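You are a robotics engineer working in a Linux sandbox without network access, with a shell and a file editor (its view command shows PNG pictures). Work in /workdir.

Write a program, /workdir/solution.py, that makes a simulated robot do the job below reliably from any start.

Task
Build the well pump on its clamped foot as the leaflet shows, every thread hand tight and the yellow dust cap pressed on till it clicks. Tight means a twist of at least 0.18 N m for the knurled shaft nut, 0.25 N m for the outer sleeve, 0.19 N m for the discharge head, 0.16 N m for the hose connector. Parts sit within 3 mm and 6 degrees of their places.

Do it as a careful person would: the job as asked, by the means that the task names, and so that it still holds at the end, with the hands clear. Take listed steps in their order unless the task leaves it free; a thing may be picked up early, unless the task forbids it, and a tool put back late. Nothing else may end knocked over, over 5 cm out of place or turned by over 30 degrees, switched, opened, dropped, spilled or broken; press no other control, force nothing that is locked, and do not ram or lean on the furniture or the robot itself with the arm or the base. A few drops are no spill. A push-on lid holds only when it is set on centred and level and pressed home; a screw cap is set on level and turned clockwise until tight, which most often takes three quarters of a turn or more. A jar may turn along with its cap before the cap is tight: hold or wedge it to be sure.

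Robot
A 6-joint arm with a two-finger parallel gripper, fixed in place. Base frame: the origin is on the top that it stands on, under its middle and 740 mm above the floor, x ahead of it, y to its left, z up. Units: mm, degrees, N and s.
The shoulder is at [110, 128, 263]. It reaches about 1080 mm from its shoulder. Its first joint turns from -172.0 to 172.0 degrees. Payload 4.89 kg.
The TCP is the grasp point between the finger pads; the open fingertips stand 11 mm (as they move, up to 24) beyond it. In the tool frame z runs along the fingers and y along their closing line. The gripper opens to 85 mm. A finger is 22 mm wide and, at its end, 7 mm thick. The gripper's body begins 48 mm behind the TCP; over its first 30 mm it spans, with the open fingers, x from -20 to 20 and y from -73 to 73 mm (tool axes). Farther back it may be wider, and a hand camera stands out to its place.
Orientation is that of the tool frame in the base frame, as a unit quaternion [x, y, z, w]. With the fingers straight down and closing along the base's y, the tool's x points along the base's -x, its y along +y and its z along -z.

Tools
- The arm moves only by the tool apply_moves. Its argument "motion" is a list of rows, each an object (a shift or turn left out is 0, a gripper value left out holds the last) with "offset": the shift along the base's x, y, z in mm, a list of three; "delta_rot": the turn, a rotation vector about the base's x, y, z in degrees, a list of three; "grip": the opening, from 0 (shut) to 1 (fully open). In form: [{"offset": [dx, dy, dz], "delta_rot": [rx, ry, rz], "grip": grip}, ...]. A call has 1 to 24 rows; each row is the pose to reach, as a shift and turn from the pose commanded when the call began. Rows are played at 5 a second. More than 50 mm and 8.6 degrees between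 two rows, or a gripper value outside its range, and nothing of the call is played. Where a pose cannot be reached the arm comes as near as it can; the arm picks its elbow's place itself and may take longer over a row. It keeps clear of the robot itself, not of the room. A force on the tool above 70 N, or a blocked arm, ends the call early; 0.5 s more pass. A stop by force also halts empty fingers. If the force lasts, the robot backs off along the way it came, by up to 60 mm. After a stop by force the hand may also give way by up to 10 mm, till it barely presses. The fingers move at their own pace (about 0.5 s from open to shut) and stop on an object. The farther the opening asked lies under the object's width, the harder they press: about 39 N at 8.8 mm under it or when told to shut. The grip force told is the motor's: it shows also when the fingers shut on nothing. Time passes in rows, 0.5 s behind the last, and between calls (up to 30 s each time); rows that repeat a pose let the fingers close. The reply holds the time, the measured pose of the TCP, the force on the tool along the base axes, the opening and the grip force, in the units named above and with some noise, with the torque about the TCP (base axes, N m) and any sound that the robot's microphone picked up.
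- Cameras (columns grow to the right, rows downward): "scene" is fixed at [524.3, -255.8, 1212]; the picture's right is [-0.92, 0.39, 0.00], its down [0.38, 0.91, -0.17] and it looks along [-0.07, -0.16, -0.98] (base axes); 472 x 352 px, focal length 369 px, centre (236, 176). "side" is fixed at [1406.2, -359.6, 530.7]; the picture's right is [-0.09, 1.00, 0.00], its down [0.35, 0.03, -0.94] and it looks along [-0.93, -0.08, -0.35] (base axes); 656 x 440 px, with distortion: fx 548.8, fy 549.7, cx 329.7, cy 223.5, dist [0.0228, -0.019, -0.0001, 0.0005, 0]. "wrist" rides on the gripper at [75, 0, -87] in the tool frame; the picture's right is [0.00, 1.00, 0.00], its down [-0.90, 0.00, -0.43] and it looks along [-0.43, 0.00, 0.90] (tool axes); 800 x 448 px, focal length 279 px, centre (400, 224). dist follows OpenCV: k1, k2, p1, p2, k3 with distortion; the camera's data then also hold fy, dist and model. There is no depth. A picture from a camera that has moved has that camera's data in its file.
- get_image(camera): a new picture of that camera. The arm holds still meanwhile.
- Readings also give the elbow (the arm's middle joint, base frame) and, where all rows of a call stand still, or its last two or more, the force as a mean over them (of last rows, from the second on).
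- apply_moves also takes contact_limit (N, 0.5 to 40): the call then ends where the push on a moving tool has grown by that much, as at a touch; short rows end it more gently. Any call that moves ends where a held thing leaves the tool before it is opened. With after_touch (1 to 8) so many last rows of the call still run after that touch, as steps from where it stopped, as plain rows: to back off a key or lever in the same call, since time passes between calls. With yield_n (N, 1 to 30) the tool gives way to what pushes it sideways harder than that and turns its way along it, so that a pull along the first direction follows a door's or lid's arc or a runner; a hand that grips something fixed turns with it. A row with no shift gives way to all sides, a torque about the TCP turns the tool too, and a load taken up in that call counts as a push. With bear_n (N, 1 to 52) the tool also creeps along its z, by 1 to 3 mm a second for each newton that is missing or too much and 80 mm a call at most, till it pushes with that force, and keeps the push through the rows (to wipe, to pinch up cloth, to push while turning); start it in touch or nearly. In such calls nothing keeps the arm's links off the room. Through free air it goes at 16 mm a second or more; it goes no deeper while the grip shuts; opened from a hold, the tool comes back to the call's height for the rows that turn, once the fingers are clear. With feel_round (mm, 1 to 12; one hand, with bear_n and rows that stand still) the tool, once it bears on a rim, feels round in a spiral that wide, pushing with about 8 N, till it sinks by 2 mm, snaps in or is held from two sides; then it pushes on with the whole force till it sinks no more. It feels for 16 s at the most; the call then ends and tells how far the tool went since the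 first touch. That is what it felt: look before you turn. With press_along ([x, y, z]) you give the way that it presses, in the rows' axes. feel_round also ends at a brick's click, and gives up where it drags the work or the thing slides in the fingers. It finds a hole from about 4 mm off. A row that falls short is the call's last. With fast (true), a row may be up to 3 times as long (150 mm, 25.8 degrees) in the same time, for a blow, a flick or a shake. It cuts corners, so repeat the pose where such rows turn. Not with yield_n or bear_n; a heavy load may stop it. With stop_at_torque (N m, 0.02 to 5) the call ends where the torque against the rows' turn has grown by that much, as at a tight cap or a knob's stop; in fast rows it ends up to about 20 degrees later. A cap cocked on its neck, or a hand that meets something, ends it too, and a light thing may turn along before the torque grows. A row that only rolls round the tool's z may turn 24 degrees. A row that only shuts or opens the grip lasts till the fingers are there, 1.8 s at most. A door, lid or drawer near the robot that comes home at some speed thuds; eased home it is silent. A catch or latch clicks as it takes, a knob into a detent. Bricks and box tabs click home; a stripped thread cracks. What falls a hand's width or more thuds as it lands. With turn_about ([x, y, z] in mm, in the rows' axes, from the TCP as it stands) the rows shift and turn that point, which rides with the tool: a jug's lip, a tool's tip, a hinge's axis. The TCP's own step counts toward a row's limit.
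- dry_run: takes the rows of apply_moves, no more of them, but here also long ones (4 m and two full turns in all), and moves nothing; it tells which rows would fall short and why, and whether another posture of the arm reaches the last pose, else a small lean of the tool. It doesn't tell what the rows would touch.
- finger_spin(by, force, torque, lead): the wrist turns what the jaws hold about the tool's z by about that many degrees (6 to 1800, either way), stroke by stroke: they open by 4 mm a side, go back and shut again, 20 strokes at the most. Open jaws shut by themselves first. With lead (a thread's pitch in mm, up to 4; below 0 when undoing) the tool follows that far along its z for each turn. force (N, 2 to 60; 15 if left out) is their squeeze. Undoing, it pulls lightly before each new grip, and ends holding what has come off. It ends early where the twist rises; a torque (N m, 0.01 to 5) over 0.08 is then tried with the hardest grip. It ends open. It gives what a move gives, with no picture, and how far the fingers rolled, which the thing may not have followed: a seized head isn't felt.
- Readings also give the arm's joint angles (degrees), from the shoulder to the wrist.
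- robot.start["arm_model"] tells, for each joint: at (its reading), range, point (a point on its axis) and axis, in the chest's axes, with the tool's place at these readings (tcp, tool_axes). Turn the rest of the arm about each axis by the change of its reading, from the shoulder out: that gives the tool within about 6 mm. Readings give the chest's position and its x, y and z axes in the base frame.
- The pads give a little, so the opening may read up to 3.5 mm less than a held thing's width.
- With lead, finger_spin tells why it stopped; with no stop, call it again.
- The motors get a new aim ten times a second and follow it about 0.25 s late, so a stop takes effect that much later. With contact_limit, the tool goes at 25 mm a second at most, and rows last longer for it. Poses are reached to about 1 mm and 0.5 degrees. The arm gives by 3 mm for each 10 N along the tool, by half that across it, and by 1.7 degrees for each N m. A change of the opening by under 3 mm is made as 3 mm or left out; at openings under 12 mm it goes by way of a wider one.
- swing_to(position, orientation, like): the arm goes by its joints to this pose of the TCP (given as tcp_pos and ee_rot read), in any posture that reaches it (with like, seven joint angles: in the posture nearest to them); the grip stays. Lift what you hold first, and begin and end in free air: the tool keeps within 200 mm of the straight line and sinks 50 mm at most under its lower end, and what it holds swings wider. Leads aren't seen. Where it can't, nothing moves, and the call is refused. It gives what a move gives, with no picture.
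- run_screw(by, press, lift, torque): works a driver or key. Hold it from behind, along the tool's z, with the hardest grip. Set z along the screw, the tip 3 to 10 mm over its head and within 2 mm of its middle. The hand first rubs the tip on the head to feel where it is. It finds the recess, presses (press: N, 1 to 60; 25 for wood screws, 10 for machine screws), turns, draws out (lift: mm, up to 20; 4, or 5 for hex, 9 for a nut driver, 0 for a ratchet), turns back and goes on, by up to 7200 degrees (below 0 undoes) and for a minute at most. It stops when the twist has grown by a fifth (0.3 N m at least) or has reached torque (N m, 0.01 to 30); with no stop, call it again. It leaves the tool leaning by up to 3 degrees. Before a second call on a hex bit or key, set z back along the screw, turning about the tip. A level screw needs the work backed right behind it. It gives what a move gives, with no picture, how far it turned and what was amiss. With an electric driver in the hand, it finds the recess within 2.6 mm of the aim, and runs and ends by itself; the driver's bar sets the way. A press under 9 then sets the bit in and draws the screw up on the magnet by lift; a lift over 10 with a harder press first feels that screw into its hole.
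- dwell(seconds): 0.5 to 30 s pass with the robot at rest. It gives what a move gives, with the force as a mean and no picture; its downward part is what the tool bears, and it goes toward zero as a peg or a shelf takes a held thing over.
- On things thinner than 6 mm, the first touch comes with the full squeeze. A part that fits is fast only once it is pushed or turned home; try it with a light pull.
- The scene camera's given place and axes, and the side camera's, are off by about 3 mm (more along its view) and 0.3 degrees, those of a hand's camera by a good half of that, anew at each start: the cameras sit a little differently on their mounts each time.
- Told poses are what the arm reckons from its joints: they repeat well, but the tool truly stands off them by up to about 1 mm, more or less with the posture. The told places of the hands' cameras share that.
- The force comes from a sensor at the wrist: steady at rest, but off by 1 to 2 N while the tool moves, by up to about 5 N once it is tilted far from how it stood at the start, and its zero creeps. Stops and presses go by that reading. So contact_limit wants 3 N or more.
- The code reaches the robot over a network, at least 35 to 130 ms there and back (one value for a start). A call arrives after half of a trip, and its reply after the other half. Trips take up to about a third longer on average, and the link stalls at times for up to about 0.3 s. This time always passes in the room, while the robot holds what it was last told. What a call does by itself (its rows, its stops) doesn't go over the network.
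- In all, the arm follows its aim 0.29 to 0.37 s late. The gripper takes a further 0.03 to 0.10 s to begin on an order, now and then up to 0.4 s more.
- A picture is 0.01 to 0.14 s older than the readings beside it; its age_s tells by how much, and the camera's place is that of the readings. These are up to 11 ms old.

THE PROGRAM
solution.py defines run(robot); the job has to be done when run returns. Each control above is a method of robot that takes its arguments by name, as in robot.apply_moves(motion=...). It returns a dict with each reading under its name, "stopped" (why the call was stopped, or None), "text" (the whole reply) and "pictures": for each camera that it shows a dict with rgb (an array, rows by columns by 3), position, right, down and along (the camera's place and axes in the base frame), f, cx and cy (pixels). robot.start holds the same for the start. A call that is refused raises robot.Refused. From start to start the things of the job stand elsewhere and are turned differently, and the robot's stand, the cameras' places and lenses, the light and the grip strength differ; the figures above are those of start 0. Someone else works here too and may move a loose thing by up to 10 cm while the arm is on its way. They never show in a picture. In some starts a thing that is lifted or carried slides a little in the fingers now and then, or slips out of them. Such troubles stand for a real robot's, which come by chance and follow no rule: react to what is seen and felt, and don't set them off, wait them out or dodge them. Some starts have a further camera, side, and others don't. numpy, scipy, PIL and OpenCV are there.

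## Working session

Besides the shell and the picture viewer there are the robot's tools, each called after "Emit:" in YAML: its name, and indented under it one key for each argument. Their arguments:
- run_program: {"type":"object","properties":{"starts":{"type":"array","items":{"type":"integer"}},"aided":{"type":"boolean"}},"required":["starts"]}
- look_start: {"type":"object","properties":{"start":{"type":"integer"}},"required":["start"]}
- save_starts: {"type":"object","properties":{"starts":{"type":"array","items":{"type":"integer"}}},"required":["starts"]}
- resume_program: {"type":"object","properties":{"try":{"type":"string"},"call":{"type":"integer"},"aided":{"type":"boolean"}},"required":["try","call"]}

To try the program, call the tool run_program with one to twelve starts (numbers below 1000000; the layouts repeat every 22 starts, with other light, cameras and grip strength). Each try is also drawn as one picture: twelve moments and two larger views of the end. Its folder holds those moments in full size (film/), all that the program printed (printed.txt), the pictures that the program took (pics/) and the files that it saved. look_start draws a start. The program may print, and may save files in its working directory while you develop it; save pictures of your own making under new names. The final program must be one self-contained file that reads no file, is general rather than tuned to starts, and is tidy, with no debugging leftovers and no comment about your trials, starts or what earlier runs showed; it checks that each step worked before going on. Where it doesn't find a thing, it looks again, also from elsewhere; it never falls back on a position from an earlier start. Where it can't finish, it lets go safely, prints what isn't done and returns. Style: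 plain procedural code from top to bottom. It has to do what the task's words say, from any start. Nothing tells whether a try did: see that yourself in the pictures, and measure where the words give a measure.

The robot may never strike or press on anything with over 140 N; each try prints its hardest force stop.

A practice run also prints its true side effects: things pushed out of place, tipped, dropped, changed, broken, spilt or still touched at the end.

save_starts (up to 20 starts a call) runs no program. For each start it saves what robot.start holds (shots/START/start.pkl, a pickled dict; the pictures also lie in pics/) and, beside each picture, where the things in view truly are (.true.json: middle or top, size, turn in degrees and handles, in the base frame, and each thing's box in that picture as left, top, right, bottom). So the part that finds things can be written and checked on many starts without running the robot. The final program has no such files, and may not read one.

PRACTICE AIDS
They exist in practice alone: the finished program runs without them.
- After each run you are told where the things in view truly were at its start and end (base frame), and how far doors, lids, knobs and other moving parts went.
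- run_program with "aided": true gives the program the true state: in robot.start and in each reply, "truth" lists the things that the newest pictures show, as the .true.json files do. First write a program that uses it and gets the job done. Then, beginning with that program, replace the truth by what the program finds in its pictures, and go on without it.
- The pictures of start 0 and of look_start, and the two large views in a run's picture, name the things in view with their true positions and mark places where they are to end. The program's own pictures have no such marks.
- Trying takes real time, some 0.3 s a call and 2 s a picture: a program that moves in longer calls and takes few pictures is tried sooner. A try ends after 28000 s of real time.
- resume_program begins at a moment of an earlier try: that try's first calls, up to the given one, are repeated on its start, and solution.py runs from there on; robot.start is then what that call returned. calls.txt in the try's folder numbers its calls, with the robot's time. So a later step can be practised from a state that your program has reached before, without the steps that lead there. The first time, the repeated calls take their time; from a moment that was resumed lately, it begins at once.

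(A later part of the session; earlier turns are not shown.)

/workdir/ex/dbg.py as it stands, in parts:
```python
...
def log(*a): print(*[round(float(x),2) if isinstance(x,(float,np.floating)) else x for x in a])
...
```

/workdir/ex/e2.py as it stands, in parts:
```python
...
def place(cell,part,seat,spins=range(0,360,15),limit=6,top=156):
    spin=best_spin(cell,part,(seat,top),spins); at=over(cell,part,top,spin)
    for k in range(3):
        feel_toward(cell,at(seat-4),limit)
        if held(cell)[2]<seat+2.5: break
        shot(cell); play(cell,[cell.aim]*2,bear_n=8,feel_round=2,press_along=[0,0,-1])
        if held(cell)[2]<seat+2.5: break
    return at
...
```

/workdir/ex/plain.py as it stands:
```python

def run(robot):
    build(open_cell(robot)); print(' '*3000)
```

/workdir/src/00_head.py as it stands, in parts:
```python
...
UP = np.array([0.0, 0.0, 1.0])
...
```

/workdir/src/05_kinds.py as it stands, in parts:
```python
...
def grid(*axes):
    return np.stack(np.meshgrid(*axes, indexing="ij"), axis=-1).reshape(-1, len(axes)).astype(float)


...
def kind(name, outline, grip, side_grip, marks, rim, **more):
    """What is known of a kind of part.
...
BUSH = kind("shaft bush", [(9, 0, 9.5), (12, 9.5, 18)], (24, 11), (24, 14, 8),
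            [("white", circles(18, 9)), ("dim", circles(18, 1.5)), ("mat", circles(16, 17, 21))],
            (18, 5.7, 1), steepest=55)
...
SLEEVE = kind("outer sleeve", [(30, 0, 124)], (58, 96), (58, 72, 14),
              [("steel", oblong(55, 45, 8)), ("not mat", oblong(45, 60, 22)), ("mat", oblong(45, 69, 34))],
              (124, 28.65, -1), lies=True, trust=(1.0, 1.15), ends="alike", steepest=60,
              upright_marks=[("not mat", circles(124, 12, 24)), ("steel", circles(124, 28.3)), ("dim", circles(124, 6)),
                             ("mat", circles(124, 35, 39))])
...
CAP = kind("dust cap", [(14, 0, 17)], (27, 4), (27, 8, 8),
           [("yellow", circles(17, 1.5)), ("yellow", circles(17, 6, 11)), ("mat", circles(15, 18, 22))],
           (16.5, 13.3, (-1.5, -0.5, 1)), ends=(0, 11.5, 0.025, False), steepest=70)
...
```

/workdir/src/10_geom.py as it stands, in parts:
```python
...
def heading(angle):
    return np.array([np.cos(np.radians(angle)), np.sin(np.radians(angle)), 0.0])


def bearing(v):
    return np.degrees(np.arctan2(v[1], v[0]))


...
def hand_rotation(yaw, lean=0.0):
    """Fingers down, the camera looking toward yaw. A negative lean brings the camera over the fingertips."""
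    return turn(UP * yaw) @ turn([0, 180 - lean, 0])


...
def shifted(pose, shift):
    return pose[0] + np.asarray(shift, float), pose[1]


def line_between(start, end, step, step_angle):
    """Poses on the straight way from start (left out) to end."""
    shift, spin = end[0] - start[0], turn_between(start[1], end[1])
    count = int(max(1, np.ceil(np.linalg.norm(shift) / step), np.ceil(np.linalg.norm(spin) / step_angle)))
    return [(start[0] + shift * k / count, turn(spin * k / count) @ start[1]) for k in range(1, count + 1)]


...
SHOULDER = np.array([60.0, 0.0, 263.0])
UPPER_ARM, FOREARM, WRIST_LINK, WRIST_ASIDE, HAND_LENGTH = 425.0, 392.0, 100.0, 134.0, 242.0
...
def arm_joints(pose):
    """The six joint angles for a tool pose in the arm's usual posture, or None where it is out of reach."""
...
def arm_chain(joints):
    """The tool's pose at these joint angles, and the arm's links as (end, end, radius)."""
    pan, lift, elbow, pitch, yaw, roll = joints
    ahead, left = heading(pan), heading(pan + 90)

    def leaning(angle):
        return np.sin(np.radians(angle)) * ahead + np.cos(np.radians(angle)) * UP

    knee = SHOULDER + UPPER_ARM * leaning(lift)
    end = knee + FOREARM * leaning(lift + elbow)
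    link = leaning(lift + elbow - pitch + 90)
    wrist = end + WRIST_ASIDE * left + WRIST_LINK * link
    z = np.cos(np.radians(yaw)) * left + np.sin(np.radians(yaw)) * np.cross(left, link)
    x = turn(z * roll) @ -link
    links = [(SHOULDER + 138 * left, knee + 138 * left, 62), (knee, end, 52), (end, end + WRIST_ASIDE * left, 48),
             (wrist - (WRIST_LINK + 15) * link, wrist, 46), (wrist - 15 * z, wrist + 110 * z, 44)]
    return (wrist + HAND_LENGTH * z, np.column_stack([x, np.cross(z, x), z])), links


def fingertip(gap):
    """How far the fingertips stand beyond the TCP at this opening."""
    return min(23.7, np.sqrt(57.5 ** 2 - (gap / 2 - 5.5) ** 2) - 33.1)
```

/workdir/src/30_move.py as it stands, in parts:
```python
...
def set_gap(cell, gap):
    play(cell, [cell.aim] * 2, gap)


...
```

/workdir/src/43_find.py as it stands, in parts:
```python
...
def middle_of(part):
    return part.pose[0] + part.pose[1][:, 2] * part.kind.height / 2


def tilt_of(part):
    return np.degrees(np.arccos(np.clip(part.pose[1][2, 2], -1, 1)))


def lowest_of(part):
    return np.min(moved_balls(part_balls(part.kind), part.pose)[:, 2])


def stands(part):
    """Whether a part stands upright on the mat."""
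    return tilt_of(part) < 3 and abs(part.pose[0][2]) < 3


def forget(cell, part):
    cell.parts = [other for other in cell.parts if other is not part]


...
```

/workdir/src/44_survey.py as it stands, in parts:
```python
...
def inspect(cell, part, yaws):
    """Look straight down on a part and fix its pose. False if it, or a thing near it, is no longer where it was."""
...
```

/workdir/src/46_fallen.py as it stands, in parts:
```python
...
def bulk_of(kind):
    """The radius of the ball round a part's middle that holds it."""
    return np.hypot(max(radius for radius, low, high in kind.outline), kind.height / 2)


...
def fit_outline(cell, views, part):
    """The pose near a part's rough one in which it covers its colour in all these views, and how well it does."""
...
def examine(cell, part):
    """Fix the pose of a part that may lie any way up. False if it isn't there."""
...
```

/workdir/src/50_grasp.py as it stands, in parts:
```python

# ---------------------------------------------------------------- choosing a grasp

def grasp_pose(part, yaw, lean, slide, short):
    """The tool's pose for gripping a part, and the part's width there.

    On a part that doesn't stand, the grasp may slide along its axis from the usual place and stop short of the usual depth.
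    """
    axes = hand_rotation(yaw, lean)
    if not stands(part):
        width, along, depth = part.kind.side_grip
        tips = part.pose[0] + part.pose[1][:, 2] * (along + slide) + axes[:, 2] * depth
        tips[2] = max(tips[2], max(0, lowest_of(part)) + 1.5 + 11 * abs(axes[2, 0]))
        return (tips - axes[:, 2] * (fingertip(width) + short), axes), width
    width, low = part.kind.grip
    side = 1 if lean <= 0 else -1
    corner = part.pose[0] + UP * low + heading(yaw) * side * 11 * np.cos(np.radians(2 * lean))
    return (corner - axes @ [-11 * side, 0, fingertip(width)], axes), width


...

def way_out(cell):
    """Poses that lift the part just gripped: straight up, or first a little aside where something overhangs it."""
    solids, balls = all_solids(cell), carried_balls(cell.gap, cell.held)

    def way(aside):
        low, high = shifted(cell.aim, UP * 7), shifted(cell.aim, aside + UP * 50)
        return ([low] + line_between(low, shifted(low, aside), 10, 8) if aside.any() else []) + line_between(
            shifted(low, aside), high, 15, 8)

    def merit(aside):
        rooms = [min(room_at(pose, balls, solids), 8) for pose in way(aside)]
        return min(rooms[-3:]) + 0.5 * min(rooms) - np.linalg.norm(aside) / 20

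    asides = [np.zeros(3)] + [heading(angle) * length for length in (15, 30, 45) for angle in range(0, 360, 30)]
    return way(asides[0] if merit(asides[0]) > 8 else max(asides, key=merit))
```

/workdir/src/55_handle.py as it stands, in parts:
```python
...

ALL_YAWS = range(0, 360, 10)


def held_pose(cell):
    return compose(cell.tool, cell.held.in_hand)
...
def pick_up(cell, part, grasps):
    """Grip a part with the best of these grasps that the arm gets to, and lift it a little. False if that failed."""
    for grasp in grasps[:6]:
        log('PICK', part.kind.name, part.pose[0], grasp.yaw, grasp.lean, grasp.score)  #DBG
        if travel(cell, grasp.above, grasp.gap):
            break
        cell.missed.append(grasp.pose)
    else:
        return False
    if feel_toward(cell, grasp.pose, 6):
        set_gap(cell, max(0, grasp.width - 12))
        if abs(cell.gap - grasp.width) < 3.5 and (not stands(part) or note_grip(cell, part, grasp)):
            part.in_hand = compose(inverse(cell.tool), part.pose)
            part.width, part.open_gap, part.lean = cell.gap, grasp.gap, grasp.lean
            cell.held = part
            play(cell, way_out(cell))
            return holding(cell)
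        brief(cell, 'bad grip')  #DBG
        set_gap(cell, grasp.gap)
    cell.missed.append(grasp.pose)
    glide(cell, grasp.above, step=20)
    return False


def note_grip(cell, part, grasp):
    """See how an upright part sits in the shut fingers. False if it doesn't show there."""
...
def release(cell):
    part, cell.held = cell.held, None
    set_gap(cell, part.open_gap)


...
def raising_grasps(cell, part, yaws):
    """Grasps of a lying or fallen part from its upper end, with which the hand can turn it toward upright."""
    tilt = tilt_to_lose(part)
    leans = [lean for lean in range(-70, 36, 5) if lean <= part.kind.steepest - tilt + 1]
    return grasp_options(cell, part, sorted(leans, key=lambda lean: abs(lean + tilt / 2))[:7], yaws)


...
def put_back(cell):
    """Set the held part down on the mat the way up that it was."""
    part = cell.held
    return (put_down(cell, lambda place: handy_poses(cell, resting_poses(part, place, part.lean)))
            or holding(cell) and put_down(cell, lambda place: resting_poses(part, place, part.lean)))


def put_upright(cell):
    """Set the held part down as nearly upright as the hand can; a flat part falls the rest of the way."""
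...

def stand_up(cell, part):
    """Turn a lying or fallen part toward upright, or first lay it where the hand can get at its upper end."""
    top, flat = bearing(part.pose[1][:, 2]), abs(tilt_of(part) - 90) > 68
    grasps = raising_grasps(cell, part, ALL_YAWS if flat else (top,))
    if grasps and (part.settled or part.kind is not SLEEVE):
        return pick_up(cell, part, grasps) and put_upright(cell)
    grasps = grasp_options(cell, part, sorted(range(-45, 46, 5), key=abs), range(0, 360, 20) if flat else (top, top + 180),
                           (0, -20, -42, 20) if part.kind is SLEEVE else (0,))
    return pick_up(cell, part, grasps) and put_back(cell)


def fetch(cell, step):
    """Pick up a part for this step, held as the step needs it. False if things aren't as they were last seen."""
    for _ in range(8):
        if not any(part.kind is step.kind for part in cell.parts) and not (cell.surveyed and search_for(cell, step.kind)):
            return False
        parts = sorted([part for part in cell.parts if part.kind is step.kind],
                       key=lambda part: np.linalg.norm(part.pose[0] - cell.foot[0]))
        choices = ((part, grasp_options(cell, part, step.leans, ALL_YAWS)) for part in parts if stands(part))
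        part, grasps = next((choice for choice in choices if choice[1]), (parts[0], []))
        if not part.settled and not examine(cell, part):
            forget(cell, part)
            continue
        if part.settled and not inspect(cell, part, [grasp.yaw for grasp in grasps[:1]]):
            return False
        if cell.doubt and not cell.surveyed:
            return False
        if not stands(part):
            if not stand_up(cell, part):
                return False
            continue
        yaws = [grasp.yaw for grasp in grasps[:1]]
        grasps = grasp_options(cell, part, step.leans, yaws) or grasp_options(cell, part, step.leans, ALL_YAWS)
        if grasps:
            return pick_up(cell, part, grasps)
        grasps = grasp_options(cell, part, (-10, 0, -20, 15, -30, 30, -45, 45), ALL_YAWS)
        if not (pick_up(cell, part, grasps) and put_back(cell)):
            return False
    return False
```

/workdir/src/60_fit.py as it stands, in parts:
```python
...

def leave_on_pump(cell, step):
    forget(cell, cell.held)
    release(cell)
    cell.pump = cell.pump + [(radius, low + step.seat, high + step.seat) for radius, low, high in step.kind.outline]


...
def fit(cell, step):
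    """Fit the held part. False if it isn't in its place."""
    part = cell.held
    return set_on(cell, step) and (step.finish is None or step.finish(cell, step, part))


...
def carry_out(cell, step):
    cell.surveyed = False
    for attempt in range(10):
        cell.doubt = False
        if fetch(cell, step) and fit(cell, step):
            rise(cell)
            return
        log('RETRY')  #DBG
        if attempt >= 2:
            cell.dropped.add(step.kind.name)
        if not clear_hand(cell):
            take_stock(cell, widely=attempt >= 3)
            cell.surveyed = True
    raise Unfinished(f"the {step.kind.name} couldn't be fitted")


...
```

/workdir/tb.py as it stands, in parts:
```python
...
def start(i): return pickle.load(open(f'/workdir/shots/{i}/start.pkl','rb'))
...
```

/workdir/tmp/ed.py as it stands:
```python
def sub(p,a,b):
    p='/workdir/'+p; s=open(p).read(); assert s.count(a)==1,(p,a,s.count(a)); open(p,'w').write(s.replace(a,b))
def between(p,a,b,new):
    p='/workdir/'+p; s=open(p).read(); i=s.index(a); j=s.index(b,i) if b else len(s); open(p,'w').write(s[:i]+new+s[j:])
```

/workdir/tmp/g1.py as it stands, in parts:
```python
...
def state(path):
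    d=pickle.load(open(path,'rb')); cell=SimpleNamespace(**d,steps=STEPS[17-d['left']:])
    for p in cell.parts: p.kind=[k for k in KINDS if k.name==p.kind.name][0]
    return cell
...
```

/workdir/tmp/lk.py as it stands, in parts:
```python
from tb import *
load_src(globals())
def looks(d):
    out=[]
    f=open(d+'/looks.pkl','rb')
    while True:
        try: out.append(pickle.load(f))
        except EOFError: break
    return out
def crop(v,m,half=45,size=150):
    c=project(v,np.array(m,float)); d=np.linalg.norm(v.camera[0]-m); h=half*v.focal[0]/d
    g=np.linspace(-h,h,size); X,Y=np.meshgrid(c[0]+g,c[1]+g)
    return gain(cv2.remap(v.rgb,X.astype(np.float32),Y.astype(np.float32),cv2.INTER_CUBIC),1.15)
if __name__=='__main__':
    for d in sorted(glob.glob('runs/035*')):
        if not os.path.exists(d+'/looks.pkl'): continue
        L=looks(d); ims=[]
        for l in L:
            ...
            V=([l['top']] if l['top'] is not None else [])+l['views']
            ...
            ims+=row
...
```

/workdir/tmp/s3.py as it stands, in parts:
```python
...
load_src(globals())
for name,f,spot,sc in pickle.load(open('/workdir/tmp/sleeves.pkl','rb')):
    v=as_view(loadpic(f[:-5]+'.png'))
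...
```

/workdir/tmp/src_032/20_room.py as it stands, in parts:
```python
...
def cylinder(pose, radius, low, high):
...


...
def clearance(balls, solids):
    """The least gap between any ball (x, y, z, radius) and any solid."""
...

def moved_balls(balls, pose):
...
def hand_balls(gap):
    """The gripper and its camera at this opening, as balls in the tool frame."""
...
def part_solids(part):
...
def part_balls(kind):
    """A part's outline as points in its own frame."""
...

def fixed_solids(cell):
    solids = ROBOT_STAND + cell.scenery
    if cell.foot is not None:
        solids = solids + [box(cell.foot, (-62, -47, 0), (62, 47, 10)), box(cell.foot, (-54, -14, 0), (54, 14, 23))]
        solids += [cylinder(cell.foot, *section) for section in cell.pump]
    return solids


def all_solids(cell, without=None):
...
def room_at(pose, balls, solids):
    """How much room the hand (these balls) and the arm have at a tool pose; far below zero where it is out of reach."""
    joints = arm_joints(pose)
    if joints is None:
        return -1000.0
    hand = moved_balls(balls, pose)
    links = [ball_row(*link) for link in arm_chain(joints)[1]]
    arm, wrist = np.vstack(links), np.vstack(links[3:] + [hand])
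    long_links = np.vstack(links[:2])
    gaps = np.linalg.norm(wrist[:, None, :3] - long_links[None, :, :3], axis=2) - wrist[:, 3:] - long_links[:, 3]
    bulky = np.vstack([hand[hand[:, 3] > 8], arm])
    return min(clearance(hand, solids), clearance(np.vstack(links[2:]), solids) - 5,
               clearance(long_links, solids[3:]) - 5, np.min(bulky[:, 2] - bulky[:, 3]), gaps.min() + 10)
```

```bash
cd /workdir && cp -r src tmp/src_038 && python3 - <<'E'
import sys; sys.path.insert(0,'/workdir/tmp')
from ed import *
s=open('src/50_grasp.py').read()
i=s.index('def grasp_pose'); j=s.index('def way_out')
new='''def grasp_pose(part, yaw, lean, slide=0, short=0):
    """The tool's pose for gripping a part, and the part's width there.

    The grasp may slide from its usual place and, on a part that doesn't stand, stop short of the usual depth.
    """
    axes = hand_rotation(yaw, lean)
    if stands(part):
        width, low = part.kind.grip
        side = 1 if lean <= 0 else -1
        corner = part.pose[0] + UP * low + heading(yaw) * (slide + side * 11 * np.cos(np.radians(2 * lean)))
        return (corner - axes @ [-11 * side, 0, fingertip(width)], axes), width
    width, along, depth = part.kind.side_grip
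    centre = part.pose[0] + part.pose[1][:, 2] * (along + slide)
    if askew(part, axes):
        spread = (moved_balls(part_balls(part.kind), part.pose)[:, :3] - middle_of(part)) @ axes[:, 1]
        width = min(85, np.ptp(spread))
        centre = middle_of(part) + heading(yaw) * slide + axes[:, 1] * (spread.max() + spread.min()) / 2
    tips = centre + axes[:, 2] * depth
    tips[2] = max(tips[2], max(0, lowest_of(part)) + 1.5 + 11 * abs(axes[2, 0]))
    return (tips - axes[:, 2] * (fingertip(width) + short), axes), width


def askew(part, axes):
    """Whether the fingers, turned like this, shut on a part other than across its axis."""
    return abs(part.pose[1][:, 2] @ axes[:, 1]) > 0.4


def fouls_itself(part, pose):
    """Whether the long sleeve would meet the gripper's body before the fingers are round it."""
    balls = hand_balls(72)
    return part.kind is SLEEVE and clearance(moved_balls(balls[balls[:, 3] > 5], pose), part_solids(part)) < 4


def grasp_options(cell, part, leans, yaws, slides=(0,), spare=14, least=3):
    """The grasps of a part that have the least room asked and haven't just failed, best first."""
    solids, options = all_solids(cell, part), []
    for lean, yaw, slide, short in grid(leans, yaws, slides, (0,) if part.settled else (0, 4, 8)):
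        pose, width = grasp_pose(part, yaw, lean, slide, short)
        balls = hand_balls(min(85, width + spare))
        if width > 77 or room_at(pose, balls, solids) < least or fouls_itself(part, pose):
            continue
        if any(len(line_between(pose, missed, 8, 4)) == 1 for missed in cell.missed[-3:]):
            continue
        for back in (UP, -pose[1][:, 2]):
            above = shifted(pose, back * 45 / back[2] ** 0.5)
            rooms = [room_at(step, balls, solids) for step in [above] + line_between(above, pose, 12, 8)]
            if min(rooms) >= least and rooms[0] >= 3:
                score = min(*rooms, 20) - abs(arm_joints(pose)[5]) / 40 - abs(lean - leans[0]) / 3 - abs(slide) / 5 - 3 * short
                narrowest = min(part.kind.side_grip[0], part.kind.height) if askew(part, pose[1]) else width
                options.append(SimpleNamespace(pose=pose, above=above, width=width, narrowest=narrowest, yaw=yaw, lean=lean,
                                               gap=min(85, width + spare), score=score))
                break
    return sorted(options, key=lambda option: -option.score)


def plain_grasps(cell, part):
    """Grasps that serve only to move a part elsewhere."""
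    if stands(part):
        return grasp_options(cell, part, (-10, 0, -20, 15, -30, 30, -45, 45), ALL_YAWS)
    top = bearing(part.pose[1][:, 2])
    return grasp_options(cell, part, sorted(range(-45, 46, 5), key=abs), range(0, 360, 20) if is_flat(part) else (top, top + 180),
                         (0, -20, -42, 20) if part.kind is SLEEVE else (0,))


def cramped_grasps(cell, part):
    """Grasps for a part that lies against something: off its middle, barely open, from any side, and by feel if need be."""
    for least in (3, -1, -6):
        grasps = grasp_options(cell, part, (0, -15, 15, -30, 30, -45, 45), range(0, 360, 15), (0, -7, 7), 8, least)
        if grasps:
            break
    return grasps


'''
s=s[:i]+new+s[j:]
s=s.replace('''# ---------------------------------------------------------------- choosing a grasp
''','''# ---------------------------------------------------------------- choosing a grasp

ALL_YAWS = range(0, 360, 10)

''')
open('src/50_grasp.py','w').write(s)
sub('src/55_handle.py','''ALL_YAWS = range(0, 360, 10)


''','')
sub('src/55_handle.py','''        set_gap(cell, max(0, grasp.width - 12))
        if abs(cell.gap - grasp.width) < 3.5 and (not stands(part) or note_grip(cell, part, grasp)):''',
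'''        set_gap(cell, max(0, grasp.narrowest - 12))
        if grasp.narrowest - 3.5 < cell.gap < grasp.width + 3.5 and (not stands(part) or note_grip(cell, part, grasp)):''')
between('src/55_handle.py','def stand_up(cell, part):','def fetch(cell, step):','''def move_aside(cell, part):
    """Take a part with any grasp that has room and set it down on a bare place."""
    grasps = plain_grasps(cell, part)
    if len(grasps) < 4:
        grasps += cramped_grasps(cell, part)
    return pick_up(cell, part, grasps) and put_back(cell)


def stand_up(cell, part):
    """Turn a lying or fallen part toward upright, or first lay it where the hand can get at its upper end."""
    grasps = raising_grasps(cell, part, ALL_YAWS if is_flat(part) else (bearing(part.pose[1][:, 2]),))
    if grasps and (part.settled or part.kind is not SLEEVE):
        return pick_up(cell, part, grasps) and put_upright(cell)
    return move_aside(cell, part)


def will_be_boxed_in(cell, part):
    """Whether the pump, grown as it will have by a part's turn, leaves the hand no good room to grip it."""
    turn_of = {step.kind.name: k for k, step in enumerate(cell.steps)}
    grown = [section for step in cell.steps[:turn_of[part.kind.name]] for section in sections_of(step)]
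    if np.linalg.norm((middle_of(part) - cell.foot[0])[:2]) > 260 or not grown:
        return False
    solids = fixed_solids(cell) + [cylinder(cell.foot, *section) for section in grown]
    top = bearing(part.pose[1][:, 2])
    for lean, yaw in grid((0, -15, 15, -30, 30), ALL_YAWS if is_flat(part) else (top, top + 180)):
        pose, width = grasp_pose(part, yaw, lean)
        if all(room_at(shifted(pose, UP * lift), hand_balls(width + 14), solids) > 6 for lift in (0, 45, 150)):
            return False
    return True


def make_room(cell):
    """Move those parts away from the pump that could no longer be got at later."""
    for part in list(cell.parts):
        if part.settled and will_be_boxed_in(cell, part) and plain_grasps(cell, part):
            log('EARLY', part.kind.name, middle_of(part))  #DBG
            if not (inspect(cell, part, []) and move_aside(cell, part)):
                return False
    return True


''')
sub('src/55_handle.py','''        grasps = grasp_options(cell, part, (-10, 0, -20, 15, -30, 30, -45, 45), ALL_YAWS)
        if not (pick_up(cell, part, grasps) and put_back(cell)):
            return False
''','''        if not move_aside(cell, part):
            return False
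''')
sub('src/43_find.py','''def forget(cell, part):''','''def is_flat(part):
    """Whether a part rests on one of its ends, or nearly so."""
    return abs(tilt_of(part) - 90) > 68


def forget(cell, part):''')
sub('src/60_fit.py','''def leave_on_pump(cell, step):
    forget(cell, cell.held)
    release(cell)
    cell.pump = cell.pump + [(radius, low + step.seat, high + step.seat) for radius, low, high in step.kind.outline]
''','''def leave_on_pump(cell, step):
    forget(cell, cell.held)
    release(cell)
    cell.pump = cell.pump + sections_of(step)
''')
sub('src/20_room.py','''def fixed_solids(cell):''','''def sections_of(step):
    """What a step adds to the pump's outline."""
    return [(radius, low + step.seat, high + step.seat) for radius, low, high in step.kind.outline]


def fixed_solids(cell):''')
E
grep -n "def between" -A8 tmp/ed.py; sed -n '/^def move_aside/,/^def will_be/p' src/55_handle.py | head -5; grep -n "^def fetch" src/55_handle.py
```

```text
3:def between(p,a,b,new):
4-    p='/workdir/'+p; s=open(p).read(); i=s.index(a); j=s.index(b,i) if b else len(s); open(p,'w').write(s[:i]+new+s[j:])
def move_aside(cell, part):
    """Take a part with any grasp that has room and set it down on a bare place."""
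    grasps = plain_grasps(cell, part)
    if len(grasps) < 4:
        grasps += cramped_grasps(cell, part)
186:def fetch(cell, step):
```

```bash
cd /workdir && python3 - <<'E'
import sys; sys.path.insert(0,'/workdir/tmp')
from ed import *
sub('src/55_handle.py','''    turn_of = {step.kind.name: k for k, step in enumerate(cell.steps)}
    grown = [section for step in cell.steps[:turn_of[part.kind.name]] for section in sections_of(step)]
''','''    before = cell.steps[:[step.kind.name for step in cell.steps].index(part.kind.name)]
    grown = [section for step in before for section in sections_of(step)]
''')
sub('src/55_handle.py','''        if part.settled and will_be_boxed_in(cell, part) and plain_grasps(cell, part):
            log('EARLY', part.kind.name, middle_of(part))  #DBG
            if not (inspect(cell, part, []) and move_aside(cell, part)):
                return False
''','''        if will_be_boxed_in(cell, part) and plain_grasps(cell, part):
            log('EARLY', part.kind.name, middle_of(part))  #DBG
            found = inspect(cell, part, []) if part.settled else examine(cell, part)
            if not (found and move_aside(cell, part)):
                return False
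''')
sub('src/55_handle.py','''    """Move those parts away from the pump that could no longer be got at later."""''','''    """Move those parts away from the pump that could no longer be got at later. False if that failed."""''')
sub('src/60_fit.py','''        if fetch(cell, step) and fit(cell, step):''','''        if (attempt > 0 or make_room(cell)) and fetch(cell, step) and fit(cell, step):''')
E
cat > tmp/g3.py <<'E'
from g1 import *
import time
for d in sorted(glob.glob('runs/038_start*')):
    cell=state(d+'/state01.pkl'); t=time.time()
    B=[(p.kind.name,middle_of(p).round(),len(plain_grasps(cell,p))) for p in cell.parts if will_be_boxed_in(cell,p)]
    print(d,B,round(time.time()-t,1))
cell=state('runs/038_start114/state10.pkl')
l=looks('runs/038_start114')[-1]
for v in l['views']: v.rgb=v.rgb.astype(np.float32)
p=[p for p in cell.parts if p.kind is BUSH][0]; p.pose=l['pose']; p.settled=False
p.pose,m=fit_outline(cell,l['views'],p); print(middle_of(p),tilt_of(p),bearing(p.pose[1][:,2]),m,(middle_of(p)-cell.leaflet[0])@cell.leaflet[1],bearing(cell.leaflet[1][:,0]))
t=time.time(); print(len(plain_grasps(cell,p)),time.time()-t)
for g in cramped_grasps(cell,p)[:8]: print(g.yaw,g.lean,g.width,g.narrowest,g.score,g.pose[0])
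print(time.time()-t)
E
python3 tmp/g3.py
```

```text
runs/038_start100 [('outer sleeve', array([ -67., -368.,   30.]), 2), ('dust cap', array([  36., -370.,    8.]), 0)] 1.9
runs/038_start107 [] 0.1
runs/038_start108 [] 0.1
runs/038_start109 [('hose connector', array([479., -33.,  16.]), 0)] 0.2
runs/038_start110 [] 0.1
runs/038_start111 [('outer sleeve', array([ 215., -176.,   30.]), 8)] 0.5
runs/038_start112 [('knurled shaft nut', array([ 358., -263.,    5.]), 22)] 1.6
runs/038_start113 [] 0.3
runs/038_start114 [] 0.1
runs/038_start115 [] 0.1
runs/038_start116 [] 0.1
runs/038_start117 [] 0.1
[ 102.53 -641.31   11.07] 74.16502092007794 -91.16760591604623 0.8409876413416408 [-11.76 -21.46  11.07] 92.99999999999999
0 0.19277095794677734
180.0 15.0 22.88257681343964 18 0.5626599902487315 [ 113.59 -641.71   27.24]
0.0 -15.0 22.88257681343964 18 0.4802962406093214 [ 113.59 -641.71   27.24]
195.0 15.0 24.65839660706822 18 -1.5291005179256838 [ 113.36 -639.     27.24]
15.0 -15.0 24.658396607068216 18 -2.3999841646938473 [ 113.36 -639.     27.24]
0.0 -30.0 22.882576813439645 18 -2.6347774911884687 [ 117.38 -641.71   27.52]
180.0 30.0 22.88257681343964 18 -2.8614439449629905 [ 117.38 -641.71   27.52]
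345.0 -15.0 24.308806873550065 18 -3.5546964301765205 [ 113.08 -644.69   27.24]
180.0 15.0 22.88257681343964 18 -4.152609931256355 [ 106.59 -641.71   27.24]
6.204155683517456
```

```bash
cd /workdir && python3 - <<'E'
import sys; sys.path.insert(0,'/workdir/tmp')
from ed import *
between('src/50_grasp.py','def plain_grasps','def way_out','''def moving_grasps(cell, part, by_feel):
    """Grasps that serve only to move a part elsewhere.

    Where the plain ones are few, those are added that are off its middle, barely open, from any side, and last by feel.
    """
    top = bearing(part.pose[1][:, 2])
    if stands(part):
        grasps = grasp_options(cell, part, (-10, 0, -20, 15, -30, 30, -45, 45), ALL_YAWS)
    else:
        yaws = range(0, 360, 20) if is_flat(part) else (top, top + 180)
        slides = (0, -20, -42, 20) if part.kind is SLEEVE else (0,)
        grasps = grasp_options(cell, part, sorted(range(-45, 46, 5), key=abs), yaws, slides)
    for least in (3, -1, -6) if by_feel else (3,):
        if len(grasps) < 4:
            grasps += grasp_options(cell, part, (0, -15, 15, -30, 30, -45, 45), range(0, 360, 15), (0, -7, 7), 8, least)
    return grasps


''')
between('src/55_handle.py','def move_aside','def stand_up','''def move_aside(cell, part, by_feel=True):
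    """Take a part with any grasp that has room and set it down on a bare place."""
    return pick_up(cell, part, moving_grasps(cell, part, by_feel)) and put_back(cell)


''')
sub('src/55_handle.py','plain_grasps(cell, part):\n            log','moving_grasps(cell, part, by_feel=False):\n            log')
sub('src/55_handle.py','found and move_aside(cell, part))','found and move_aside(cell, part, by_feel=False))')
E
cat > tmp/g3.py <<'E'
from g1 import *
import time
for d in ('runs/038_start100','runs/038_start109'):
  for k in (1,5,9,12,13,14):
    cell=state(d+'/state%02d.pkl'%k); t=time.time()
    if k<12 and k>1: cell.parts=[p for p in cell.parts if p.kind is not SLEEVE]
    B=[(p.kind.name,middle_of(p).round(),[(g.yaw,g.lean,round(g.score)) for g in moving_grasps(cell,p,False)][:3]) for p in cell.parts if will_be_boxed_in(cell,p)]
    print(d,k,B,round(time.time()-t,1))
E
python3 tmp/g3.py | sed 's/np.float64//g'
```

```text
runs/038_start100 1 [('outer sleeve', array([ -67., -368.,   30.]), [((190.52), (40.0), -7), ((10.52), (-40.0), -8)]), ('dust cap', array([  36., -370.,    8.]), [])] 3.6
runs/038_start100 5 [('dust cap', array([  36., -374.,    8.]), [])] 2.5
runs/038_start100 9 [('dust cap', array([  36., -374.,    8.]), [])] 2.4
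runs/038_start100 12 [('dust cap', array([  36., -374.,    8.]), [])] 2.3
runs/038_start100 13 [('dust cap', array([  36., -374.,    8.]), [])] 2.4
runs/038_start100 14 [('dust cap', array([  36., -374.,    8.]), [])] 2.5
runs/038_start109 1 [('hose connector', array([479., -33.,  16.]), [((270.0), (0.0), 11), ((270.0), (15.0), 6), ((270.0), (0.0), 6)])] 2.6
runs/038_start109 5 [('hose connector', array([479., -31.,  16.]), [((335.48), (30.0), -7), ((335.48), (35.0), -8), ((270.0), (0.0), 13)])] 2.9
runs/038_start109 9 [('hose connector', array([479., -31.,  16.]), [((335.48), (30.0), -7), ((335.48), (35.0), -8), ((270.0), (15.0), 8)])] 2.7
runs/038_start109 12 [('hose connector', array([479., -31.,  16.]), [((335.48), (30.0), -7), ((335.48), (35.0), -8), ((270.0), (15.0), 8)])] 2.8
runs/038_start109 13 [('hose connector', array([479., -31.,  16.]), [((335.48), (30.0), -7), ((335.48), (35.0), -8), ((270.0), (15.0), 8)])] 2.7
runs/038_start109 14 [('hose connector', array([479., -31.,  16.]), [((335.48), (30.0), -7), ((335.48), (35.0), -8), ((270.0), (15.0), 8)])] 2.7
```

```bash
cd /workdir && cat > tmp/g4.py <<'E'
from g1 import *
cell=state('runs/038_start100/state01.pkl'); p=[q for q in cell.parts if q.kind is CAP][0]
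print(p.pose[0],cell.pump)
for label,parts,pump in (('nosleeve',[q for q in cell.parts if q.kind is not SLEEVE],cell.pump),('nopump',[p],[])):
    cell.parts=parts; cell.pump=pump
    S=all_solids(cell,p); out=[]
    for lean in range(-45,46,5):
        for yaw in range(0,360,5):
            pose,w=grasp_pose(p,yaw,lean,0,0); b=hand_balls(w+14)
            out.append((round(min(room_at(pose,b,S),room_at(shifted(pose,UP*45),b,S)),1),lean,yaw,pose))
    out.sort(key=lambda o:-o[0]); print(label)
    for o in out[:8:2]: print(o[:3],rooms(o[3],b,S))
    print([o[:3] for o in out if o[1]==0][:2], rooms([o for o in out if o[1]==0][0][3],b,S))
E
python3 tmp/g4.py | sed 's/np.float64//g'; python3 - <<'E'
import pickle
s=pickle.load(open('/workdir/shots/12/start.pkl','rb'))
for j in s['arm_model']['joints'] if isinstance(s['arm_model'],dict) and 'joints' in s['arm_model'] else [s['arm_model']]: print(j)
E
```

```text
[  35.64 -370.      0.  ] [(36, 0, 22), (26, 0, 55), (5.8, 0, 137), (4, 0, 152), (29, 22, 44)]
nosleeve
((0.1), -15, 10) {'hand': ((0.1), 6), 'wr': ((5.2), 11), 'long': ((10.0), 3), 'floor': (45.6), 'self': (46.7), 'j': array([-105.,   27.,  147.,  180.,  104., -116.])}
((-1.4), -15, 15) {'hand': ((-1.4), 6), 'wr': ((8.5), 11), 'long': ((8.3), 3), 'floor': (45.6), 'self': (46.7), 'j': array([-106.,   27.,  148.,  183.,  103., -121.])}
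((-2.4), -20, 10) {'hand': ((-1.9), 9), 'wr': ((2.6), 11), 'long': ((22.0), 3), 'floor': (44.6), 'self': (46.7), 'j': array([-102.,   29.,  147.,  183.,  109., -113.])}
((-3.0), -15, 5) {'hand': ((2.0), 6), 'wr': ((2.0), 11), 'long': ((11.3), 3), 'floor': (45.6), 'self': (46.7), 'j': array([-105.,   27.,  146.,  178.,  104., -110.])}
[((-31.4), 0, 0), ((-31.4), 0, 5)] {'hand': ((3.9), 6), 'wr': ((-14.7), 3), 'long': ((-26.3), 3), 'floor': (46.3), 'self': (46.7), 'j': array([-115.,   23.,  145.,  168.,   90., -115.])}
nopump
((6.2), -45, 0) {'hand': ((6.2), 6), 'wr': ((54.6), 0), 'long': ((98.7), 3), 'floor': (34.1), 'self': (41.7), 'j': array([-87.,  38., 140., 174., 135., -85.])}
((5.9), -40, 0) {'hand': ((5.9), 6), 'wr': ((62.3), 0), 'long': ((82.5), 3), 'floor': (36.9), 'self': (46.7), 'j': array([-89.,  36., 141., 176., 130., -89.])}
((5.6), -35, 0) {'hand': ((5.6), 6), 'wr': ((69.6), 0), 'long': ((66.5), 3), 'floor': (39.3), 'self': (46.7), 'j': array([-92.,  34., 142., 177., 125., -92.])}
((5.0), -45, 5) {'hand': ((5.0), 6), 'wr': ((39.8), 0), 'long': ((98.9), 3), 'floor': (34.1), 'self': (46.7), 'j': array([-87.,  40., 142., 183., 135., -92.])}
[((-31.4), 0, 0), ((-31.4), 0, 5)] {'hand': ((3.9), 6), 'wr': ((-14.7), 3), 'long': ((-26.3), 3), 'floor': (46.3), 'self': (46.7), 'j': array([-115.,   23.,  145.,  168.,   90., -115.])}
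{'at': [-108.03, -9.82, 0.0, 111.36, 101.55, 90.0, -108.03], 'range': [[-170.0, 170.0], [-95.0, 112.0], [0.0, 0.0], [2.0, 164.0], [-66.0, 273.0], [-170.0, 170.0], [-175.0, 175.0]], 'point': [[60.0, 0.0, 0.0], [191.2, -42.7, 0.0], [191.2, -42.7, 0.0], [89.1, 66.8, 418.8], [-29.8, -298.4, 340.4], [91.0, -337.8, 340.4], [60.0, -432.9, 240.4]], 'axis': [[0.0, 0.0, 1.0], [0.9509, -0.3096, 0.0], [0.0, 0.0, 0.0], [0.9509, -0.3096, 0.0], [-0.9509, 0.3096, 0.0], [0.3096, 0.9509, -0.0002], [-0.0001, -0.0002, -1.0]], 'slides': [False, False, False, False, False, False, False], 'tcp': [60.0, -432.9, 98.4], 'tool_axes': [[-1.0, 0.0002, 0.0001], [0.0002, 1.0, -0.0002], [-0.0001, -0.0002, -1.0]]}
```

```bash
cd /workdir && python3 - <<'E'
import sys; sys.path.insert(0,'/workdir/tmp')
from ed import *
sub('src/50_grasp.py','def moving_grasps(cell, part, by_feel):','def moving_grasps(cell, part, rooms):')
sub('src/50_grasp.py','''    Where the plain ones are few, those are added that are off its middle, barely open, from any side, and last by feel.
''','''    Where the plain ones are few, those are added that are off its middle, barely open and from any side, with each of
    these rooms in turn; a room below zero uses up the margins that the solids have.
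''')
sub('src/50_grasp.py','for least in (3, -1, -6) if by_feel else (3,):','for least in rooms:')
sub('src/55_handle.py','def move_aside(cell, part, by_feel=True):','def move_aside(cell, part, rooms=(3, -1, -6)):')
sub('src/55_handle.py','moving_grasps(cell, part, by_feel))','moving_grasps(cell, part, rooms))')
sub('src/55_handle.py','moving_grasps(cell, part, by_feel=False)','moving_grasps(cell, part, (3, -1))')
sub('src/55_handle.py','move_aside(cell, part, by_feel=False)','move_aside(cell, part, (3, -1))')
E
cat > tmp/g3.py <<'E'
from g1 import *
import time
for d in ('runs/038_start100',):
  for k in (1,2,5,9,12,13):
    cell=state(d+'/state%02d.pkl'%k); t=time.time()
    if k<12 and k>1: cell.parts=[p for p in cell.parts if p.kind is not SLEEVE]
    B=[(p.kind.name,middle_of(p).round(),[(g.yaw,g.lean,round(g.score)) for g in moving_grasps(cell,p,(3,-1))][:3]) for p in cell.parts if will_be_boxed_in(cell,p)]
    print(d,k,B,round(time.time()-t,1))
E
python3 tmp/g3.py | sed 's/np.float64//g'
```

```text
runs/038_start100 1 [('outer sleeve', array([ -67., -368.,   30.]), [((190.52), (40.0), -7), ((10.52), (-40.0), -8)]), ('dust cap', array([  36., -370.,    8.]), [])] 6.1
runs/038_start100 2 [('dust cap', array([  36., -374.,    8.]), [((195.0), (15.0), -8), ((15.0), (-15.0), -9)])] 4.4
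runs/038_start100 5 [('dust cap', array([  36., -374.,    8.]), [])] 4.2
runs/038_start100 9 [('dust cap', array([  36., -374.,    8.]), [])] 4.2
runs/038_start100 12 [('dust cap', array([  36., -374.,    8.]), [])] 4.1
runs/038_start100 13 [('dust cap', array([  36., -374.,    8.]), [])] 4.0
```

```bash
cd /workdir && python3 - <<'E'
import sys; sys.path.insert(0,'/workdir/tmp')
from ed import *
sub('src/10_geom.py','''    links = [(SHOULDER + 138 * left, knee + 138 * left, 62), (knee, end, 52), (end, end + WRIST_ASIDE * left, 48),
             (wrist - (WRIST_LINK + 15) * link, wrist, 46), (wrist - 15 * z, wrist + 110 * z, 44)]''',
'''    links = [(SHOULDER + 138 * left, knee + 138 * left, 62), (knee + 138 * left, knee, 58), (knee, end, 44),
             (end, end + WRIST_ASIDE * left, 48), (wrist - (WRIST_LINK + 15) * link, wrist, 46),
             (wrist - 15 * z, wrist + 90 * z, 44)]''')
sub('src/20_room.py','''    arm, wrist = np.vstack(links), np.vstack(links[3:] + [hand])
    long_links = np.vstack(links[:2])''','''    arm, long_links, wrist = np.vstack(links), np.vstack(links[:3]), np.vstack(links[4:] + [hand])''')
sub('src/20_room.py','clearance(np.vstack(links[2:]), solids) - 5','clearance(np.vstack(links[3:]), solids) - 5')
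sub('src/20_room.py','gaps.min() + 10','gaps.min() + 6')
sub('src/50_grasp.py','(0, -15, 15, -30, 30, -45, 45), range(0, 360, 15), (0, -7, 7), 8, least)','(0, -10, 10, -20, 20, -30, 30, -45, 45), ALL_YAWS, (0, -7, 7), 8, least)')
between('src/55_handle.py','def make_room','def fetch','''def make_room(cell):
    """Move those parts away from the pump that could no longer be got at later, the big ones first. False if that failed."""
    for part in sorted(cell.parts, key=lambda part: -bulk_of(part.kind)):
        if will_be_boxed_in(cell, part) and moving_grasps(cell, part, (3, -1)):
            log('EARLY', part.kind.name, middle_of(part))  #DBG
            found = inspect(cell, part, []) if part.settled else examine(cell, part)
            if not (found and move_aside(cell, part, (3, -1))):
                return False
    return True


''')
E
sed -i 's/if k<12 and k>1:/if k<12:/' tmp/g3.py; python3 tmp/g3.py | sed 's/np.float64//g'; ./mk < ex/plain.py
```

```text
runs/038_start100 1 [('hose connector', array([   2., -540.,   16.]), [((282.96), (-30.0), 9), ((282.96), (-35.0), 8), ((282.96), (-40.0), 6)]), ('dust cap', array([  36., -370.,    8.]), [((190.0), (20.0), -8), ((10.0), (-20.0), -9)])] 6.8
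runs/038_start100 2 [('hose connector', array([   2., -540.,   16.]), [((282.96), (-30.0), 9), ((282.96), (-35.0), 8), ((282.96), (-40.0), 6)]), ('dust cap', array([  36., -374.,    8.]), [])] 6.8
runs/038_start100 5 [('hose connector', array([   2., -540.,   16.]), [((282.96), (-30.0), 9), ((282.96), (-35.0), 8), ((282.96), (-40.0), 6)]), ('dust cap', array([  36., -374.,    8.]), [])] 6.8
runs/038_start100 9 [('hose connector', array([   2., -540.,   16.]), [((282.96), (-30.0), 9), ((282.96), (-35.0), 8), ((282.96), (-40.0), 6)]), ('dust cap', array([  36., -374.,    8.]), [])] 6.8
runs/038_start100 12 [('hose connector', array([   2., -540.,   16.]), [((282.96), (-30.0), 9), ((282.96), (-35.0), 8), ((282.96), (-40.0), 6)]), ('dust cap', array([  36., -374.,    8.]), [])] 6.6
runs/038_start100 13 [('hose connector', array([   2., -540.,   16.]), [((282.96), (-30.0), 9), ((282.96), (-35.0), 8), ((282.96), (-40.0), 6)]), ('dust cap', array([  36., -374.,    8.]), [])] 6.5
```

```bash
cd /workdir && sed -i 's/(knee + 138 \* left, knee, 58)/(knee + 138 * left, knee + 20 * left, 58)/' src/10_geom.py && python3 tmp/g3.py | sed 's/np.float64//g'; sed -i 's/links\[3:\] + \[hand\]/links[4:] + [hand]/; s/links\[:2\]/links[:3]/; s/np.vstack(links\[2:\])/np.vstack(links[3:])/' tmp/g1.py; python3 tmp/g4.py | sed 's/np.float64//g'
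```

```text
runs/038_start100 1 [('dust cap', array([  36., -370.,    8.]), [((180.0), (10.0), -2), ((0.0), (-10.0), -3), ((190.0), (10.0), -5)])] 7.3
runs/038_start100 2 [('dust cap', array([  36., -374.,    8.]), [((180.0), (10.0), -3), ((0.0), (-10.0), -4), ((190.0), (10.0), -5)])] 7.1
runs/038_start100 5 [('dust cap', array([  36., -374.,    8.]), [((180.0), (10.0), -3), ((0.0), (-10.0), -4), ((170.0), (10.0), -6)])] 7.1
runs/038_start100 9 [('dust cap', array([  36., -374.,    8.]), [])] 6.7
runs/038_start100 12 [('dust cap', array([  36., -374.,    8.]), [])] 6.7
runs/038_start100 13 [('dust cap', array([  36., -374.,    8.]), [])] 6.7
[  35.64 -370.      0.  ] [(36, 0, 22), (26, 0, 55), (5.8, 0, 137), (4, 0, 152), (29, 22, 44)]
nosleeve
((2.8), -10, 0) {'hand': ((3.5), 6), 'wr': ((11.1), 11), 'long': ((7.8), 3), 'floor': (46.2), 'self': (54.7), 'j': array([-108.,   25.,  145.,  173.,  100., -108.])}
((1.8), -10, 5) {'hand': ((1.8), 6), 'wr': ((9.6), 3), 'long': ((7.0), 3), 'floor': (46.2), 'self': (54.7), 'j': array([-108.,   25.,  146.,  175.,   99., -113.])}
((1.3), -15, 5) {'hand': ((2.0), 6), 'wr': ((6.3), 11), 'long': ((19.3), 3), 'floor': (45.6), 'self': (54.7), 'j': array([-105.,   27.,  146.,  178.,  104., -110.])}
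((1.3), 10, 175) {'hand': ((1.3), 6), 'wr': ((9.4), 11), 'long': ((8.4), 3), 'floor': (46.2), 'self': (54.7), 'j': array([-108.,   25.,  145.,  172.,  100.,   77.])}
[((-23.3), 0, 0), ((-23.3), 0, 5)] {'hand': ((3.9), 6), 'wr': ((-14.7), 3), 'long': ((-18.3), 3), 'floor': (46.3), 'self': (54.7), 'j': array([-115.,   23.,  145.,  168.,   90., -115.])}
nopump
((6.2), -45, 0) {'hand': ((6.2), 6), 'wr': ((54.6), 0), 'long': ((106.7), 3), 'floor': (34.1), 'self': (49.7), 'j': array([-87.,  38., 140., 174., 135., -85.])}
((5.9), -40, 0) {'hand': ((5.9), 6), 'wr': ((62.3), 0), 'long': ((90.5), 3), 'floor': (36.9), 'self': (54.7), 'j': array([-89.,  36., 141., 176., 130., -89.])}
((5.6), -35, 0) {'hand': ((5.6), 6), 'wr': ((69.6), 0), 'long': ((74.5), 3), 'floor': (39.3), 'self': (54.7), 'j': array([-92.,  34., 142., 177., 125., -92.])}
((5.0), -45, 5) {'hand': ((5.0), 6), 'wr': ((39.8), 0), 'long': ((106.9), 3), 'floor': (34.1), 'self': (54.7), 'j': array([-87.,  40., 142., 183., 135., -92.])}
[((-23.3), 0, 0), ((-23.3), 0, 5)] {'hand': ((3.9), 6), 'wr': ((-14.7), 3), 'long': ((-18.3), 3), 'floor': (46.3), 'self': (54.7), 'j': array([-115.,   23.,  145.,  168.,   90., -115.])}
```

```bash
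cd /workdir && ./mk < ex/plain.py && cat > sm <<'E'
#!/bin/bash
# summary of a batch: sm 039
for d in runs/$1_start*; do f=$d/printed.txt
echo "${d#runs/}: retries $(grep -c RETRY $f) lost $(grep LOST $f | awk '{printf $NF" "}') early $(grep EARLY $f | awk '{printf $3" "}') | $(grep -E 'Stopped|built|Error' $f | cut -c1-70)"; done
E
chmod +x sm
```

```text
(no output)
```

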